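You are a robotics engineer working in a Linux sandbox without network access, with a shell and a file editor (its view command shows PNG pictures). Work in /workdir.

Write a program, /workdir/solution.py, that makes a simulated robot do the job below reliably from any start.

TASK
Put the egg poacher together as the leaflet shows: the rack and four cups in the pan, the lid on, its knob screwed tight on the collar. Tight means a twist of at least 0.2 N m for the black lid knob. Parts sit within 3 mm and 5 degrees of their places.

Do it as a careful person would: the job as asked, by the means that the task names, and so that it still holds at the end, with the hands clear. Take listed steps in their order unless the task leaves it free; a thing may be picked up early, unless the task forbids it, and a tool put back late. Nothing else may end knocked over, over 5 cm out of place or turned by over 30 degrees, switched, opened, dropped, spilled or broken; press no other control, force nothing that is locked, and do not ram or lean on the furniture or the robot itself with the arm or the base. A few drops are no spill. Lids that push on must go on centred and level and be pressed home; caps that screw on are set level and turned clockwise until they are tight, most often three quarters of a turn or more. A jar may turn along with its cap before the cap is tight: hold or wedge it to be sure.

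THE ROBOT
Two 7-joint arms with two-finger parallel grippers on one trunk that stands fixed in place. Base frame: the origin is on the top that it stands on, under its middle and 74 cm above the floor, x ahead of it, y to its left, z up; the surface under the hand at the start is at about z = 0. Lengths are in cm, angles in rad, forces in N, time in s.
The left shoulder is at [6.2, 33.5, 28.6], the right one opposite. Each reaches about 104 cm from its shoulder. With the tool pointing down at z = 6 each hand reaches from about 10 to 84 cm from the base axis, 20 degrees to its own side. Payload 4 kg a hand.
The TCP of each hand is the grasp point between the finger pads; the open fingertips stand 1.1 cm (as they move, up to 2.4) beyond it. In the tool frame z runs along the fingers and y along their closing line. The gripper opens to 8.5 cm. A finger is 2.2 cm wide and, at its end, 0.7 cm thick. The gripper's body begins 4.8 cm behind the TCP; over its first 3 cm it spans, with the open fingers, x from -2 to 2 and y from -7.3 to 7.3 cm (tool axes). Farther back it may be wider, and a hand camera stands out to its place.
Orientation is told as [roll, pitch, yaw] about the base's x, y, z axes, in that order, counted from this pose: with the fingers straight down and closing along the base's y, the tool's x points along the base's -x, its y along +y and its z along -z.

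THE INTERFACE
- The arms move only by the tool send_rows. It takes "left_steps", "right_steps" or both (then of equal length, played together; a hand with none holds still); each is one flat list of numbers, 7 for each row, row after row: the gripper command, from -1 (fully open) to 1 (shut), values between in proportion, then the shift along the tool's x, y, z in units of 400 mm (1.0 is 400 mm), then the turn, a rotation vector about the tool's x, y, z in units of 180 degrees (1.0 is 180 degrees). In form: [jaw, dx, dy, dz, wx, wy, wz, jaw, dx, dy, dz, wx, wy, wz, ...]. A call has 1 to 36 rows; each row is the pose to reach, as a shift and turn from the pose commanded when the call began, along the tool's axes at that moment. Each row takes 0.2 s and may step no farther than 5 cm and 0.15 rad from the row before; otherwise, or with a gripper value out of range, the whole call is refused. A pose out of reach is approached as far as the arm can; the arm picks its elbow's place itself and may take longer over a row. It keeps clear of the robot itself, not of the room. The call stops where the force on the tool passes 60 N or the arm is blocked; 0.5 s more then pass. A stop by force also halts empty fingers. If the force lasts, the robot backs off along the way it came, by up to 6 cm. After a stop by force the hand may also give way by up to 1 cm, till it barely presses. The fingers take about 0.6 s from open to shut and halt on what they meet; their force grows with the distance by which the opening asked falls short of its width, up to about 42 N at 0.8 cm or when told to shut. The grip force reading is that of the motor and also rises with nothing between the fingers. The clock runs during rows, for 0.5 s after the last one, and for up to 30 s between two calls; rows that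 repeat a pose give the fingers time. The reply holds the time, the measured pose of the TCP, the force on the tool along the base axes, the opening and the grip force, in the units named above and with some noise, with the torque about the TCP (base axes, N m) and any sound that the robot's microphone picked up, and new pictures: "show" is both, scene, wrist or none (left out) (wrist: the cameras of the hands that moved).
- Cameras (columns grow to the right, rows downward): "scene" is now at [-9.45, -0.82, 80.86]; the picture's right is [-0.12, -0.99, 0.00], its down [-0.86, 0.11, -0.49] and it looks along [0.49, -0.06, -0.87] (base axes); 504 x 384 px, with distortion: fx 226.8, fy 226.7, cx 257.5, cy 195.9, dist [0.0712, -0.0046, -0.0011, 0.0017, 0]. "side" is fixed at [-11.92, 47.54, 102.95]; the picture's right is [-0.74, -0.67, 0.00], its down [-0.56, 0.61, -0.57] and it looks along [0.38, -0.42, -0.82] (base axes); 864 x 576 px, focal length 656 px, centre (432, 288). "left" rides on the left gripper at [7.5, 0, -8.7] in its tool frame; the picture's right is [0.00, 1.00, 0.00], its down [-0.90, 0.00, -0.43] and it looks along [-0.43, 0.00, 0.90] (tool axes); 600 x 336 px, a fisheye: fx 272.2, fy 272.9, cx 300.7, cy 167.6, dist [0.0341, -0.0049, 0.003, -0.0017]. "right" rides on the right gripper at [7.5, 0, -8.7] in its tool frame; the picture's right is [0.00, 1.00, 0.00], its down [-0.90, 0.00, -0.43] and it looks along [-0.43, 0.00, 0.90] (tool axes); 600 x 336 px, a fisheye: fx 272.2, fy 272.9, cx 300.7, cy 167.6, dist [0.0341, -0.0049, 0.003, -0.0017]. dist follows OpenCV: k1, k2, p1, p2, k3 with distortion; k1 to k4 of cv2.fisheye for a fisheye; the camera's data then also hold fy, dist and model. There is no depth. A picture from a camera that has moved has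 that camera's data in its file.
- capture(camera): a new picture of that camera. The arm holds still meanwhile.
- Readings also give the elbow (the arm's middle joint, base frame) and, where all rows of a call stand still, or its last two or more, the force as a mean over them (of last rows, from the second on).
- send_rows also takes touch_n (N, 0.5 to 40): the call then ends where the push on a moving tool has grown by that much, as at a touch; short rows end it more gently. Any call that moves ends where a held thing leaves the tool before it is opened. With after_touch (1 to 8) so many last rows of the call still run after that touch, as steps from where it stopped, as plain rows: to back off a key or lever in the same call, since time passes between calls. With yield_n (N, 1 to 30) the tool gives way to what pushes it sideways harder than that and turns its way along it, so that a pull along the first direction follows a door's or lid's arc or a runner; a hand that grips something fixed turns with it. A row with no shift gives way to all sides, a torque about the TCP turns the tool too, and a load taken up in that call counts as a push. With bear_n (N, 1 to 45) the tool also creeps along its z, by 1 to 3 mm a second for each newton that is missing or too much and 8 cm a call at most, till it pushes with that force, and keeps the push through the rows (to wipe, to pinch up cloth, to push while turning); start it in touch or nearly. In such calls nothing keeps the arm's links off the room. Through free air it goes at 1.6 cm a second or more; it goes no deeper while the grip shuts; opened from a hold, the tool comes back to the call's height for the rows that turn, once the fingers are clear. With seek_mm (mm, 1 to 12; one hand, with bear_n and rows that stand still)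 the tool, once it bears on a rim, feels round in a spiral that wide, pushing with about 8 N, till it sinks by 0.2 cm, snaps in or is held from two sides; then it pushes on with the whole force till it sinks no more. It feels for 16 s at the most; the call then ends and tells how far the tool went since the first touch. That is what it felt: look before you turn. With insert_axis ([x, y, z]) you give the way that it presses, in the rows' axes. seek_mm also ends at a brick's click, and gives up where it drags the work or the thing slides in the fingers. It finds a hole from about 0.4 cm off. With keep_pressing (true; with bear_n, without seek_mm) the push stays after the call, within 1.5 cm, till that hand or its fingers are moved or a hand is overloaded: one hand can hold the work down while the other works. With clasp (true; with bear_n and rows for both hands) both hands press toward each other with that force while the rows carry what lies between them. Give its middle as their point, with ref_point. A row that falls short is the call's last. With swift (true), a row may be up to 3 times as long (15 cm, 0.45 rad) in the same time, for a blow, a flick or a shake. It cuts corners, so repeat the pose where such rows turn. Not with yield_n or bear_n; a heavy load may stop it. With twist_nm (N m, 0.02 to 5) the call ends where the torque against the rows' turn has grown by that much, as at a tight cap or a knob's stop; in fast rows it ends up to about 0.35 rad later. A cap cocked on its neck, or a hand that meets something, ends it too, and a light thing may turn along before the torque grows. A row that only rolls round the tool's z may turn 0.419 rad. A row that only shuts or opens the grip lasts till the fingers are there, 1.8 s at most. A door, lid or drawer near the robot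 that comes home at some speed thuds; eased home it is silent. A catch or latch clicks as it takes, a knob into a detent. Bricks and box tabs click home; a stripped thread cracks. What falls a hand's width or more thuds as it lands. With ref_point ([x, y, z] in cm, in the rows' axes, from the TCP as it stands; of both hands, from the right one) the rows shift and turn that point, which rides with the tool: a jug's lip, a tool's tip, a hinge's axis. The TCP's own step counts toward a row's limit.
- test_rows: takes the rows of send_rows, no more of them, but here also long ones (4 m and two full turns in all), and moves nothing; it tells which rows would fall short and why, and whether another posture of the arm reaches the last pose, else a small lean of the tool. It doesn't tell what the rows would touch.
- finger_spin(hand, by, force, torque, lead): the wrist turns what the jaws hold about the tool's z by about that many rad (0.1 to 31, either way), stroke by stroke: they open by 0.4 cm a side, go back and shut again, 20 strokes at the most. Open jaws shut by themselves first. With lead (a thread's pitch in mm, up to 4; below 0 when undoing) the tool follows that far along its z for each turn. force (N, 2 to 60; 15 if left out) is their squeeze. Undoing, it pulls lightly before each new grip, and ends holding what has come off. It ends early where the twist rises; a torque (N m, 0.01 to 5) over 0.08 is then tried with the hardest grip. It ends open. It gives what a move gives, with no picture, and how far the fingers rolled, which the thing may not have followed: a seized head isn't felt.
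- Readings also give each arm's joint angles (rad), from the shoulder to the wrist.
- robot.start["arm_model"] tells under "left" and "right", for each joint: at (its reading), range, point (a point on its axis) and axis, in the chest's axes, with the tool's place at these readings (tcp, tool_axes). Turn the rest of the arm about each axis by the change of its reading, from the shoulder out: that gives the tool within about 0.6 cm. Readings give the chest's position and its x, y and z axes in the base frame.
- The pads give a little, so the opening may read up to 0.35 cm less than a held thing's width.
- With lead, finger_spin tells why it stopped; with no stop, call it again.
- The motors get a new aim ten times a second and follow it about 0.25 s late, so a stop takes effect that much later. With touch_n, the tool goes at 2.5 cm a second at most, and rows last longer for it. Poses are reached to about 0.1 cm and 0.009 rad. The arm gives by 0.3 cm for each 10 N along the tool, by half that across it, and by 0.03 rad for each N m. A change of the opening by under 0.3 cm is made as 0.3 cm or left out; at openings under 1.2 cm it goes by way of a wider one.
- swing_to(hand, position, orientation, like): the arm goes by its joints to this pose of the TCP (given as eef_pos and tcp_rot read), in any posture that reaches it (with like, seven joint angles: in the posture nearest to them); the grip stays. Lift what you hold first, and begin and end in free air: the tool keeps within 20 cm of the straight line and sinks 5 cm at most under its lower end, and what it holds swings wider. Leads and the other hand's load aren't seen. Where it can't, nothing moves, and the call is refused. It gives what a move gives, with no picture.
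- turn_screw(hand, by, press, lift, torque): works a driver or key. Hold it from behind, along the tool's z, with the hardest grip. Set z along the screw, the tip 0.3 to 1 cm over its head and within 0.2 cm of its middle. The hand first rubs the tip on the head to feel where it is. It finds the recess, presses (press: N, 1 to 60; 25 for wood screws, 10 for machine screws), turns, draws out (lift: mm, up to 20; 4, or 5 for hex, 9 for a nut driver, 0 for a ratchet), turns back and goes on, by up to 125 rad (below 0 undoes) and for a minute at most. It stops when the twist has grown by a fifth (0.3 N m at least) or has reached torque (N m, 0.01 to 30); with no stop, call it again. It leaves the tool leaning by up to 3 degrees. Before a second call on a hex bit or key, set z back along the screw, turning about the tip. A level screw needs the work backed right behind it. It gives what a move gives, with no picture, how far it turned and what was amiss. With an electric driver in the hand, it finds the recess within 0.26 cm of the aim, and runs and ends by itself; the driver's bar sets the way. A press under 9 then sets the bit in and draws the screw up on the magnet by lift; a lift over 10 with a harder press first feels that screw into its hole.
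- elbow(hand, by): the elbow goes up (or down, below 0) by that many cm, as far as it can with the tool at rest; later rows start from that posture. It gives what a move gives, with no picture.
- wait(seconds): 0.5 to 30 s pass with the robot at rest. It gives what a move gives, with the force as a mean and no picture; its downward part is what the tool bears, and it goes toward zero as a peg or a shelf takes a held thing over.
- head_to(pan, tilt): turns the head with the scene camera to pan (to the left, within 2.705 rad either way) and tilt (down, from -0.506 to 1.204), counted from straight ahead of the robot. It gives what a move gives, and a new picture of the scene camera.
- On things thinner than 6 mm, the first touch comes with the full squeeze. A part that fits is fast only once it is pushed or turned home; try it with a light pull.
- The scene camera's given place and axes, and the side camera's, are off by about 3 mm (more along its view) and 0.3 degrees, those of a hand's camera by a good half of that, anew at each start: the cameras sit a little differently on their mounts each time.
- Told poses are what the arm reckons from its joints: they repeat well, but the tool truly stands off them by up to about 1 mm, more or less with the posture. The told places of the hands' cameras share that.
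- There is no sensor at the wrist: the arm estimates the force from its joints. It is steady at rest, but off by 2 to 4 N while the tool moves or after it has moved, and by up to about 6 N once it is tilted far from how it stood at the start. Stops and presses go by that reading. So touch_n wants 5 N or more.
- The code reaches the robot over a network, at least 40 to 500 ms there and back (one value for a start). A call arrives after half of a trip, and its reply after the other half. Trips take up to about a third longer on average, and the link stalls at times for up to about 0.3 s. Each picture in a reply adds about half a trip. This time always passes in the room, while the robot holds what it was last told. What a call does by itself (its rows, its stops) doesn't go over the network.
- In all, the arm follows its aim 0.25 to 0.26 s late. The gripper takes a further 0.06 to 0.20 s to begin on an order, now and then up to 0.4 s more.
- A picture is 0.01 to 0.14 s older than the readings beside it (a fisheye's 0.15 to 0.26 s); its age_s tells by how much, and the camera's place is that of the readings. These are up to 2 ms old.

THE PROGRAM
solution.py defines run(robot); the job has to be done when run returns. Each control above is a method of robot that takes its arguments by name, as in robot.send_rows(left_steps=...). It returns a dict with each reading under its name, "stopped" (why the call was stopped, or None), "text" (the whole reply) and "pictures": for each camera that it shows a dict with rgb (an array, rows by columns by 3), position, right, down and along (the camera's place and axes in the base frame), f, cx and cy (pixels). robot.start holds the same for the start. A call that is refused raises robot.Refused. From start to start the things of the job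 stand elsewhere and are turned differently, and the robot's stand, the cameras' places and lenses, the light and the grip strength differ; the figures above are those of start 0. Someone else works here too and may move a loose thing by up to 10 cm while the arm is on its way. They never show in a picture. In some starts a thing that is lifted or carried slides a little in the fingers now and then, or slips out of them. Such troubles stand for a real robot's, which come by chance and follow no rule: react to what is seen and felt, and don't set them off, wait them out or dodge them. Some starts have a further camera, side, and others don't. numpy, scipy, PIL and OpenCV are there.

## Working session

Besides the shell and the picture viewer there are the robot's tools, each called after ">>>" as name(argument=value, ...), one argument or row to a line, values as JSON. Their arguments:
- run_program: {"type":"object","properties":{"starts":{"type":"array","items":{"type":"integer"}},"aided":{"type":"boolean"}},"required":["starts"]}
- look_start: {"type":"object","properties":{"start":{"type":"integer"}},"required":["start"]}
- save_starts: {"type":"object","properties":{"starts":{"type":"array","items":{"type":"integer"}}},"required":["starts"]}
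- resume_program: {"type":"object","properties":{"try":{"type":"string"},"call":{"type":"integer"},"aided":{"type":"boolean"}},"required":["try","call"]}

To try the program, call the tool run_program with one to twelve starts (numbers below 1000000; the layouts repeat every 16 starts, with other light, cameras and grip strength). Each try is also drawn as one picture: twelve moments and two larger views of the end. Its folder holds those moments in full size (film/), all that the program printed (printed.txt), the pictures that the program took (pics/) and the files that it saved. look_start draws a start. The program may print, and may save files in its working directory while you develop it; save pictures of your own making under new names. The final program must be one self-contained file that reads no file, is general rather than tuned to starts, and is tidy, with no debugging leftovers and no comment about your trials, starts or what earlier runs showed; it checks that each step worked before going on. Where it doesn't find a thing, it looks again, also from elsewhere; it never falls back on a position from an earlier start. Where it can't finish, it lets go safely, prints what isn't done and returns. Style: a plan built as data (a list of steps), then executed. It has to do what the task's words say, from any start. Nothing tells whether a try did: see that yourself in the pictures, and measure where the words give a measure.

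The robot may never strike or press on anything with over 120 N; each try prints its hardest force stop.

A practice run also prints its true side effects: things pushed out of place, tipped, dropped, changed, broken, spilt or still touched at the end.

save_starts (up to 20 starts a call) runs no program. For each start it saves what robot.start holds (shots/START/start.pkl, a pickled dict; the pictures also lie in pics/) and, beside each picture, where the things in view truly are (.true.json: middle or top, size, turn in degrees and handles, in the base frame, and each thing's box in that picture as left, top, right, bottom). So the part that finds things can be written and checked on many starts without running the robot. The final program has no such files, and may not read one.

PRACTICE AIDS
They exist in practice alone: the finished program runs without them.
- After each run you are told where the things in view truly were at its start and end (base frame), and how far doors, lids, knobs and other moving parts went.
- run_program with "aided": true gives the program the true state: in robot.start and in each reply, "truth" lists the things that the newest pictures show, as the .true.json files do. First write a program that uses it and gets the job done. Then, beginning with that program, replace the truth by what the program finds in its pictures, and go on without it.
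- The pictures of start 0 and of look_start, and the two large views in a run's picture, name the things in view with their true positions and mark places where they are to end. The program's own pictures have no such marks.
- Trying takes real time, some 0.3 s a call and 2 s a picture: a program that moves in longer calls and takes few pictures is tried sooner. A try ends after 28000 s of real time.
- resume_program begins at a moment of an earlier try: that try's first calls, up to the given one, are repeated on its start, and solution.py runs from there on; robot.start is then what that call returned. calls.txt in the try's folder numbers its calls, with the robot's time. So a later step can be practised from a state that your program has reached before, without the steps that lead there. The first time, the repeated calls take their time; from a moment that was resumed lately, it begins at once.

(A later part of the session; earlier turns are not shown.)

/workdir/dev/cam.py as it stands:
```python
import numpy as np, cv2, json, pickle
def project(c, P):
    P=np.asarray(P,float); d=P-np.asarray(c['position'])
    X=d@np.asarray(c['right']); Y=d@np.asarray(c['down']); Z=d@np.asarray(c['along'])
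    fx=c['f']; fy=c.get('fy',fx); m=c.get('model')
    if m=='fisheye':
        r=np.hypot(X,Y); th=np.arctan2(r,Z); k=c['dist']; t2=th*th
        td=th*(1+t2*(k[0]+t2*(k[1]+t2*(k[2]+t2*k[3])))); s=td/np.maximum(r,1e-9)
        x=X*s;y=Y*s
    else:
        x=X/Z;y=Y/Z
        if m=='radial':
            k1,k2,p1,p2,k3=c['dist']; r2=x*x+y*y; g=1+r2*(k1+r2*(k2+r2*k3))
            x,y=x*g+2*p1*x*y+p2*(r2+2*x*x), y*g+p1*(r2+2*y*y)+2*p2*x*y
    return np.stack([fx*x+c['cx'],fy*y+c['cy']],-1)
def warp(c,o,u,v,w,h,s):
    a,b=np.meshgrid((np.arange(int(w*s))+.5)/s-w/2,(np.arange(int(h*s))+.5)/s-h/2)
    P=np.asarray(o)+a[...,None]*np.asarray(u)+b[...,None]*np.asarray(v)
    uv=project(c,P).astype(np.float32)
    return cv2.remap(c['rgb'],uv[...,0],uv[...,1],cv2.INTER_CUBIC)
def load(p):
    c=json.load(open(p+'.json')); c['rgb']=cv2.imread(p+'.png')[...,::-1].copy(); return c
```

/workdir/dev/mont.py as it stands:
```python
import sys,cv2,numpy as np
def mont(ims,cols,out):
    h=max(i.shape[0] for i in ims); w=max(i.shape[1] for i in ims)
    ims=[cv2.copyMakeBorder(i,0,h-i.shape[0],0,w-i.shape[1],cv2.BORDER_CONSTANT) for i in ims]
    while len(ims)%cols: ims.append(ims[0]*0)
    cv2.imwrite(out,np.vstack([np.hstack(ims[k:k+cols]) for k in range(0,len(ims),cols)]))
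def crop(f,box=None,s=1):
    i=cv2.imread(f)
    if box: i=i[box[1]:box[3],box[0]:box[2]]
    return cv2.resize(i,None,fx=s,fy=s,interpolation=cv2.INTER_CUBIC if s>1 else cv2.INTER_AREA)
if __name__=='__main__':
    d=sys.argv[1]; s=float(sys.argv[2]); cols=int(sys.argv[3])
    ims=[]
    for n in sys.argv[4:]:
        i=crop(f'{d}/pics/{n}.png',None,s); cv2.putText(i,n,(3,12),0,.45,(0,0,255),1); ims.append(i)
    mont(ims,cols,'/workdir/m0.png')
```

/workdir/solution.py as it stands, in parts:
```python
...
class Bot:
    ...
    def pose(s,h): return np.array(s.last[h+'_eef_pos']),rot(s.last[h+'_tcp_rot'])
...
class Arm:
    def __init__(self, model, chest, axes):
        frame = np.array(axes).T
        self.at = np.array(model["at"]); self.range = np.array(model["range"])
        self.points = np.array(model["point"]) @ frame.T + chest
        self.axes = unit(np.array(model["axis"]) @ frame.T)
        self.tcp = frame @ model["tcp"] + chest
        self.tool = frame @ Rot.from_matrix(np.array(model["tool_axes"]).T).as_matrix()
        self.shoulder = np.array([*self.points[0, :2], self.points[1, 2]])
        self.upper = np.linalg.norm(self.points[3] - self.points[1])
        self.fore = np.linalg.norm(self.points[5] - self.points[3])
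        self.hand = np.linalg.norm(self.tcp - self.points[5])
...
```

```bash
cd /workdir; cat > src/a_head.py <<'E'
"""Puts the egg poacher together: rack, four cups, lid, collar and knob, in the leaflet's order.

Lengths are in cm, angles in rad, forces in N; places are in the robot's base frame.
"""
from dataclasses import dataclass, field, replace
from itertools import product

import cv2
import numpy as np
from scipy import ndimage
from scipy.spatial.distance import cdist
from scipy.spatial.transform import Rotation

UP = np.array([0.0, 0.0, 1.0])
TOOL_DOWN = np.diag([-1.0, 1.0, -1.0])
SIDES = ("left", "right")


class Setback(Exception):
    """Something did not go as meant; the step may look again and try anew."""


# ---------------------------------------------------------------- geometry

def unit(v):
    return v / np.maximum(np.linalg.norm(v, axis=-1, keepdims=True), 1e-9)


def dot(a, b):
    return (a * b).sum(-1)


def wrap(angle, period=2 * np.pi):
    return (angle + period / 2) % period - period / 2


def around(count):
    return np.arange(count) * 2 * np.pi / count


def heading(angle):
    """The level unit vectors at these angles."""
    return np.stack([np.cos(angle), np.sin(angle), np.zeros_like(angle)], -1)


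def turn(vector):
    return Rotation.from_rotvec(vector).as_matrix()


def spin(angle):
    return turn(np.multiply.outer(angle, UP))


def tool_axes(yaw, lean=0.0):
    """The tool pointing down, leaning about its closing line, then turned about the upright."""
    return spin(yaw) @ turn(np.multiply.outer(lean, [0.0, 1.0, 0.0])) @ TOOL_DOWN


def apart(a, b):
    """The level distance between places."""
    return np.linalg.norm(np.asarray(a)[..., :2] - np.asarray(b)[..., :2], axis=-1)


@dataclass(eq=False)
class Pose:
    """A place with axes, or a batch of them."""
    at: np.ndarray
    axes: np.ndarray = field(default_factory=lambda: np.eye(3))

    @staticmethod
    def stack(poses):
        return Pose(np.array([p.at for p in poses], float), np.array([p.axes for p in poses]))

    def __getitem__(self, index):
        return Pose(self.at[index], self.axes[index])

    def __matmul__(self, other):
        return Pose(self.at + dot(self.axes, other.at[..., None, :]), self.axes @ other.axes)

    def inverse(self):
        axes = self.axes.swapaxes(-1, -2)
        return Pose(-dot(axes, self.at[..., None, :]), axes)

    def place(self, points):
        return np.asarray(points) @ self.axes.swapaxes(-1, -2) + self.at[..., None, :]

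    def shifted(self, by):
        return Pose(self.at + by, self.axes)

    def level(self, height):
        return Pose(np.array([*self.at[:2], height]), spin(self.yaw))

    def turn_to(self, other):
        """The rotation vector, in base axes, that takes these axes to the other's."""
        return Rotation.from_matrix(other.axes @ self.axes.swapaxes(-1, -2)).as_rotvec()

    @property
    def yaw(self):
        return np.arctan2(self.axes[..., 1, 0], self.axes[..., 0, 0])

    @property
    def tilt(self):
        return np.arccos(np.clip(self.axes[..., 2, 2], -1, 1))


E
cat > src/b_arm.py <<'E'
# ---------------------------------------------------------------- the robot's shape and reach

WIDEST = 8.5
PAD_HALF = 1.1
CAMERA = Pose(np.array([7.5, 0.0, -8.7]), turn([0.0, -0.445, 0.0]) @ spin(np.pi / 2))
PARKED = np.array([0.0, -0.35, 0.0, 1.05, 0.0, 1.8, 0.0])
SWIVELS = (0.0, -0.3, 0.3, -0.65, 0.65, -1.0, 1.0)

# Bulk is told as balls: rows of x, y, z and radius.
MAST = np.array([[0, 0, 2.5, 5.7], [-9.5, 0, 84, 11]]
                + [[x, 0, 11, 3.7] for x in (-8, -4.5, -1, 2, 5)]
                + [[-0.25 * (z - 13), 0, z, 3.0] for z in range(16, 76, 4)])
PALM = np.array([[0, 0, -6.8, 2.8], [0, 0, -10, 4.1], [0, 0, -13.5, 4.1], [0, 0, -17, 4.1], [0, 0, -21, 4.1],
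                 [0, 0, -25.5, 4.6], [0, -4.8, -7.3, 2.3], [0, 4.8, -7.3, 2.3], [-4.6, 0, -10.5, 3.0],
                 [5.0, -2.6, -15, 2.7], [5.0, 2.6, -15, 2.7], [7.8, 0, -9.8, 2.3]])
NOTHING = np.zeros((0, 4))


def tip_reach(opening):
    """How far the fingertips stand beyond the TCP."""
    return np.interp(opening, [1.5, 4.0, 5.5, 7.0, WIDEST], [2.44, 2.23, 2.01, 1.63, 1.09])


def hand_balls(opening):
    """The hand's bulk in its tool frame."""
    finger = [(-0.55, 0.35, 0.65, 0.7), (0.55, 0.35, 0.65, 0.7), (0, 0.5, 2.1, 1.25), (0, 0.9, 3.7, 1.5),
              (0, 1.2, 5.6, 2.0)]
    return np.vstack([PALM, [[x, side * (opening / 2 + out), tip_reach(opening) - back, radius]
                             for side in (-1, 1) for x, out, back, radius in finger]])


def moved(balls, pose):
    centres = pose.place(balls[:, :3])
    return np.concatenate([centres, np.broadcast_to(balls[:, 3:], (*centres.shape[:-1], 1))], -1)


def angle_about(axis, a, b):
    return np.arctan2(dot(np.cross(a, b), axis), dot(a, b) - dot(a, axis) * dot(b, axis))


class Arm:
    """One arm's kinematics. Postures come in batches, one to a row."""

    def __init__(self, model, chest):
        self.zero = np.array(model["at"])
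        self.limits = np.array(model["range"]) + [0.1, -0.1]
        self.points = chest.place(model["point"])
        self.axes = unit(np.array(model["axis"]) @ chest.axes.T)
        self.tool = chest @ Pose(np.array(model["tcp"]), Rotation.from_matrix(model["tool_axes"]).as_matrix().T)
        self.shoulder = np.array([*self.points[0, :2], self.points[1, 2]])
        self.base = np.array([[*self.shoulder[:2], z, 5.3] for z in (2, 7, 12, 17, 22)])
        self.lengths = np.linalg.norm(np.diff([*self.points[1::2], self.tool.at], axis=0), axis=1)

    def forward(self, q):
        """The tool's pose, and a point on each joint's axis and its direction."""
        link, points, axes = Pose(np.zeros((len(q), 3)), np.tile(np.eye(3), (len(q), 1, 1))), [], []
        for point, axis, angle in zip(self.points, self.axes, (q - self.zero).T):
            points.append(link.axes @ point + link.at)
            axes.append(link.axes @ axis)
            turned = link.axes @ turn(np.outer(angle, axis))
            link = Pose(points[-1] - turned @ point, turned)
        return link @ self.tool, np.stack(points, 1), np.stack(axes, 1)

    def follow(self, q, goal, rounds=4):
        """The postures that reach the goal with the least joint motion, as rows do, and which of them do."""
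        for _ in range(rounds):
            tool, points, axes = self.forward(q)
            miss = np.hstack([(goal.at - tool.at) / 30, tool.turn_to(goal)])
            rates = np.concatenate([np.cross(axes, tool.at[:, None] - points) / 30, axes], 2)
            q = q + (rates @ np.linalg.solve(rates.swapaxes(1, 2) @ rates + 1e-4 * np.eye(6), miss[..., None]))[..., 0]
        return q, np.linalg.norm(miss, axis=1) < 0.005

    def within(self, q):
        return ((q > self.limits[:, 0]) & (q < self.limits[:, 1])).all(1)

    def solve(self, goal, swivel):
        """Postures for the goals with the elbow swivelled so far from the top, and which of them are real."""
        upper, fore, hand = self.lengths
        reach = goal.at - hand * goal.axes[..., 2] - self.shoulder
        line = unit(reach)
        side = unit(np.cross(UP, line))
        out = np.cross(line, side) * np.cos(swivel)[:, None] + side * np.sin(swivel)[:, None]
        bend = np.arccos(np.clip((dot(reach, reach) - upper ** 2 - fore ** 2) / (2 * upper * fore), -1, 0.99))
        rise = np.arctan2(fore * np.sin(bend), upper + fore * np.cos(bend))[:, None]
        elbow = line * np.cos(rise) + out * np.sin(rise)
        q = np.zeros((len(line), 7))
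        q[:, 0] = np.arctan2(elbow[:, 1], elbow[:, 0]) * np.sign(self.axes[0, 2])
        q[:, 1], q[:, 3], q[:, 5] = np.arccos(elbow[:, 2]), bend, 1.0
        _, points, axes = self.forward(q)
        q[:, 2] = angle_about(axes[:, 2], points[:, 5] - points[:, 4], line)
        tool, points, axes = self.forward(q)
        q[:, 4] = angle_about(axes[:, 4], tool.axes[..., 2], goal.axes[..., 2])
        q[:, 5] = np.arccos(np.clip(dot(unit(points[:, 5] - points[:, 4]), goal.axes[..., 2]), -1, 1))
        tool, _, axes = self.forward(q)
        q[:, 6] = angle_about(axes[:, 6], tool.axes[..., 0], goal.axes[..., 0])
        q, real = self.follow(q, goal)
        flipped = wrap(q * [1, -1, 1, 1, 1, 1, 1] + [np.pi, 0, np.pi, 0, 0, 0, 0])
        q = np.where(np.abs(wrap(q[:, 2:3])) < 2.0, wrap(q), flipped)
        return q, real & self.within(q)

    def balls(self, q, carried):
        """The bulk of upper arm, forearm and hand; `carried` is the hand's own, with its load."""
        tool, points, axes = self.forward(q)
        shoulder, elbow, wrist = points[:, 1], points[:, 3], points[:, 5]

        def hinge(i, half, radius):
            return [(points[:, i] + way * half * axes[:, i], radius) for way in (-1, 1)]

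        def limb(a, b, *spots):
            return [(a + share * (b - a), radius) for share, radius in spots]

        upper = hinge(1, 2.8, 5.4) + limb(shoulder, elbow, (0.2, 6.3), (0.36, 5.4), (0.5, 5), (0.64, 5.4), (0.8, 6.3))
        fore = (hinge(3, 2.8, 5.4) + limb(elbow, wrist, (0.24, 5.8), (0.43, 4.8), (0.62, 4.2), (0.8, 4.8))
                + hinge(5, 2.0, 4.4))
        limbs = [np.stack([np.c_[at, np.full(len(q), radius)] for at, radius in part], 1) for part in (upper, fore)]
        return *limbs, moved(carried, tool)


E
cat > src/c_room.py <<'E'
# ---------------------------------------------------------------- keeping clear of things

ROBOT_GAP = 1.2
ROOM_GAP = 3.0
PART_GAP = 0.4
CLOSE = 3.0
SILL_DEPTH = 8.0
LEAFLET_WIDTH, LEAFLET_HEIGHT, LEAFLET_LEAN = 42.0, 26.5, 0.42


@dataclass
class Room:
    """The mat, with a wall along its right and far edges, and the leaflet that stands on it."""
    right: float
    left: float
    near: float
    far: float
    leaflet: np.ndarray

    def on_mat(self, points, margin):
        x, y = points[..., 0], points[..., 1]
        return np.minimum.reduce([y - self.right, self.left - y, x - self.near, self.far - x]) > margin

    def from_leaflet(self, points):
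        x, y, z = np.moveaxis(points - self.leaflet, -1, 0)
        gaps = [z * np.sin(LEAFLET_LEAN) - x * np.cos(LEAFLET_LEAN), np.abs(y) - LEAFLET_WIDTH / 2, z - LEAFLET_HEIGHT]
        return np.linalg.norm(np.maximum(gaps, 0), axis=0)

    def from_furniture(self, points):
        x, y, _ = np.moveaxis(points, -1, 0)
        return np.minimum.reduce([self.from_leaflet(points), y - self.right, self.far - SILL_DEPTH - x])


@dataclass
class Space:
    """What one arm has to keep clear of. Posts are upright cylinders: rows of x, y, top and radius."""
    arm: Arm
    carried: np.ndarray
    room: Room
    robot: np.ndarray
    posts: np.ndarray
    floor: float = -3.0

    def slack(self, q):
        """By how much each posture keeps more than the gaps asked; below zero it comes too near."""
        upper, fore, hand = self.arm.balls(q, self.carried)
        balls = np.concatenate([upper, fore, hand], 1)
        centres, radii = balls[..., :3], balls[..., 3]
        robot = cdist(centres.reshape(-1, 3), self.robot[:, :3]) - self.robot[:, 3]
        gaps = [robot.min(1).reshape(radii.shape) - radii - ROBOT_GAP,
                self.room.from_furniture(centres) - radii - ROOM_GAP,
                hand[..., 2] - hand[..., 3] - self.floor]
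        own = np.concatenate([upper, np.broadcast_to(self.arm.base, (len(q), *self.arm.base.shape))], 1)
        own_gap = np.linalg.norm(hand[:, :, None, :3] - own[:, None, :, :3], axis=-1) - own[:, None, :, 3]
        gaps.append(own_gap.min(2) - hand[..., 3] - ROBOT_GAP)
        for x, y, top, radius in self.posts:
            beside, above = apart(hand, [x, y]) - radius, hand[..., 2] - top
            gaps.append(np.hypot(np.maximum(beside, 0), np.maximum(above, 0)) - hand[..., 3] - PART_GAP)
        return np.minimum.reduce([gap.min(1) for gap in gaps])

    def postures(self, goals, rise):
        """Ways to be at one of the goals and go straight up from it: (goal's index, posture on top, cost)."""
        index = np.repeat(np.arange(len(goals.at)), len(SWIVELS))
        swivel = np.tile(SWIVELS, len(goals.at))
        q, good = self.arm.solve(goals[index], swivel)
        slack = np.full(len(q), CLOSE)
        for height in np.linspace(0, rise, int(np.ceil(rise / 4)) + 1):
            index, swivel, q, slack = index[good], swivel[good], q[good], slack[good]
            if not len(q):
                return index, q, slack
            q, good = self.arm.follow(q, goals[index].shifted(height * UP))
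            slack = np.minimum(slack, self.slack(q))
            good &= self.arm.within(q) & (slack > 0)
        cramped = np.maximum(0.3 - np.minimum(q - self.arm.limits[:, 0], self.arm.limits[:, 1] - q), 0).sum(1)
        cost = 0.8 * np.abs(swivel) + 0.6 * (CLOSE - slack) + 3 * cramped
        return index[good], q[good], cost[good]

    def passable(self, starts, ends, step, least, sway):
        """Which of these joint-space lines stay clear, sink little and sway the load by no more than allowed."""
        count = int(np.abs(ends - starts).max() / step) + 2
        share = np.linspace(0, 1, count)[:, None]
        q = (starts[:, None] * (1 - share) + ends[:, None] * share).reshape(-1, 7)
        tool = self.arm.forward(q)[0]
        at, upward = tool.at.reshape(-1, count, 3), tool.axes[:, 2].reshape(-1, count, 3)
        chord = at[:, :1] * (1 - share) + at[:, -1:] * share
        good = np.linalg.norm(at - chord, axis=-1).max(1) < 17
        good &= at[..., 2].min(1) > np.minimum(at[:, 0, 2], at[:, -1, 2]) - 4
        good &= dot(upward, upward[:, :1]).min(1) >= np.cos(sway)
        if good.any():
            good[good] = self.slack(q.reshape(-1, count, 7)[good].reshape(-1, 7)).reshape(-1, count).min(1) > least
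        return good

    def route(self, start, goal, sway=np.pi):
        """Postures by which the joints can swing from start to goal, or None."""
        least = min(self.slack(np.array([start, goal])).min(), 0) - 0.05
        if self.passable(start[None], goal[None], 0.04, least, sway)[0]:
            return [goal]
        random = np.random.default_rng(0)
        for stops, spread in ((1, 0.2), (2, 0.2), (1, 0.5), (2, 0.5), (3, 0.4)):
            share = np.linspace(0, 1, stops + 2)[:, None]
            paths = np.tile(start * (1 - share) + goal * share, (400, 1, 1))
            via = paths[:, 1:-1].reshape(-1, 7)
            if sway < np.pi:
                tool = self.arm.forward(via)[0]
                upright = self.arm.forward(start[None])[0].axes[0]
                axes = spin(wrap(tool.yaw - Pose(start[:3], upright).yaw)) @ upright
                shift = random.normal(0, 25 * spread, (len(via), 3))
                via = self.arm.follow(via, Pose(tool.at + shift, axes))[0]
            else:
                via = via + random.normal(0, spread, via.shape)
            paths[:, 1:-1] = via.reshape(-1, stops, 7)
            paths = paths[(self.arm.within(via) & (self.slack(via) > 0)).reshape(-1, stops).all(1)]
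            paths = paths[np.argsort(np.linalg.norm(np.diff(paths, axis=1), axis=2).sum(1))][:60]
            for step in (0.2, 0.04):
                for leg in range(stops + 1):
                    if len(paths):
                        paths = paths[self.passable(paths[:, leg], paths[:, leg + 1], step, least, sway)][:30]
                paths = paths[:4]
            if len(paths):
                return list(paths[0, 1:])
        return None


E
cat > build.sh <<'E'
#!/bin/sh
# usage: build.sh [extra files appended]
cd /workdir; cat src/[a-z]_*.py "$@" > solution.py; python3 -c "import ast;ast.parse(open('solution.py').read())"; wc -l solution.py
E
chmod +x build.sh
cat > dev/L.py <<'E'
import glob,json,pickle,sys,time
sys.path.insert(0,'/workdir/dev')
exec(''.join(open(f).read() for f in sorted(glob.glob('/workdir/src/[a-z]_*.py'))))
from cam import load
from mont import mont
np.set_printoptions(precision=2,suppress=True,linewidth=160)
def start(s): return pickle.load(open(f'/workdir/shots/{s}/start.pkl','rb'))
def truth(s):
    T={}
    for f in glob.glob(f'/workdir/shots/{s}/pics/*.true.json'):
        for t in json.load(open(f))['things']: T[(t['name'],tuple(t['centre']))]=t
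    return [dict(t,kind=t['name'].split()[-1]) for t in T.values() if 'poach' in t['name'] or ' lid ' in t['name']]
def arms(st):
    chest=Pose(np.array(st['chest position']),np.array(st['chest axes']).T)
    return {h:Arm(st['arm_model'][h],chest) for h in SIDES}
E
cat > dev/t1.py <<'E'
from L import *
from cam import project
ims=[]
for s,cam in ((0,'side'),(6,'side'),(9,'side'),(3,'scene')):
    st=start(s); A=arms(st); c=load(f'/workdir/shots/{s}/pics/000_{cam}'); im=c['rgb'][...,::-1].copy()
    B=[MAST]
    for h in SIDES:
        q=np.array([st[h+'_joint angles']]); B+=[b[0] for b in A[h].balls(q,hand_balls(8.5))]+[A[h].base]
        tool=A[h].forward(q)[0]
        q2,ok=A[h].solve(tool,np.zeros(1)); print(q,q2,ok, (tool@CAMERA).axes[0].T[0]-st['pictures'][h]['right'],(tool@CAMERA).axes[0].T[2]-st['pictures'][h]['along'])
    m=np.zeros(im.shape[:2],'uint8')
    for b in np.vstack(B):
        d=(b[:3]-c['position'])@np.array(c['along'])
        if d<15: continue
        n=unit(b[:3]-c['position']); u=unit(np.cross(n,[0.3,0.2,1])); v=np.cross(n,u); a=around(24)
        cv2.fillPoly(m,[project(c,b[:3]+b[3]*(np.outer(np.cos(a),u)+np.outer(np.sin(a),v))).astype('int32')],255)
    cv2.drawContours(im,cv2.findContours(m,cv2.RETR_LIST,cv2.CHAIN_APPROX_NONE)[0],-1,(0,0,255),1)
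    ims.append(cv2.resize(im,None,fx=.8,fy=.8,interpolation=cv2.INTER_AREA))
mont(ims,2,'/workdir/m0.png')
E
cd dev; python3 t1.py
```

```text
[[ 0.35  0.54 -0.59  1.05  0.29  1.63  2.28]] [[ 0.66  0.47  0.    1.07 -0.    1.6   2.48]] [ True] [-0. -0. -0.] [-0. -0. -0.]
[[ 2.04 -0.68  1.35  1.7   0.66  1.61  2.42]] [[-0.05  0.13  0.    1.67 -0.    1.34 -3.09]] [False] [ 0. -0. -0.] [-0. -0. -0.]
[[-0.65  0.33 -0.93  1.65  0.28  1.3   2.81]] [[0.05 0.2  0.   1.67 0.   1.27 3.1 ]] [False] [ 0. -0. -0.] [ 0. -0.  0.]
[[ 0.61  0.27 -0.16  1.41  0.04  1.47  2.37]] [[ 0.73  0.26  0.    1.41 -0.    1.47  2.41]] [ True] [ 0. -0. -0.] [ 0. -0.  0.]
[[ 0.83  0.45 -0.05  1.4   0.02  1.29  2.26]] [[ 0.86  0.45  0.    1.4  -0.    1.29  2.28]] [ True] [-0. -0.  0.] [-0.  0. -0.]
[[ 0.02  0.12  0.57  1.58 -0.07  1.46 -2.58]] [[-0.47  0.12  0.    1.57 -0.    1.45 -2.66]] [ True] [-0. -0.  0.] [-0.  0. -0.]
[[ 0.94  0.46  0.1   1.36 -0.04  1.32  2.3 ]] [[ 0.88  0.46  0.    1.36 -0.    1.32  2.26]] [ True] [-0. -0.  0.] [0. 0. 0.]
[[ 0.26  0.23  0.85  1.76 -0.18  1.24 -2.5 ]] [[-0.42  0.19  0.    1.73 -0.    1.22 -2.72]] [ True] [-0. -0.  0.] [-0.  0. -0.]
```

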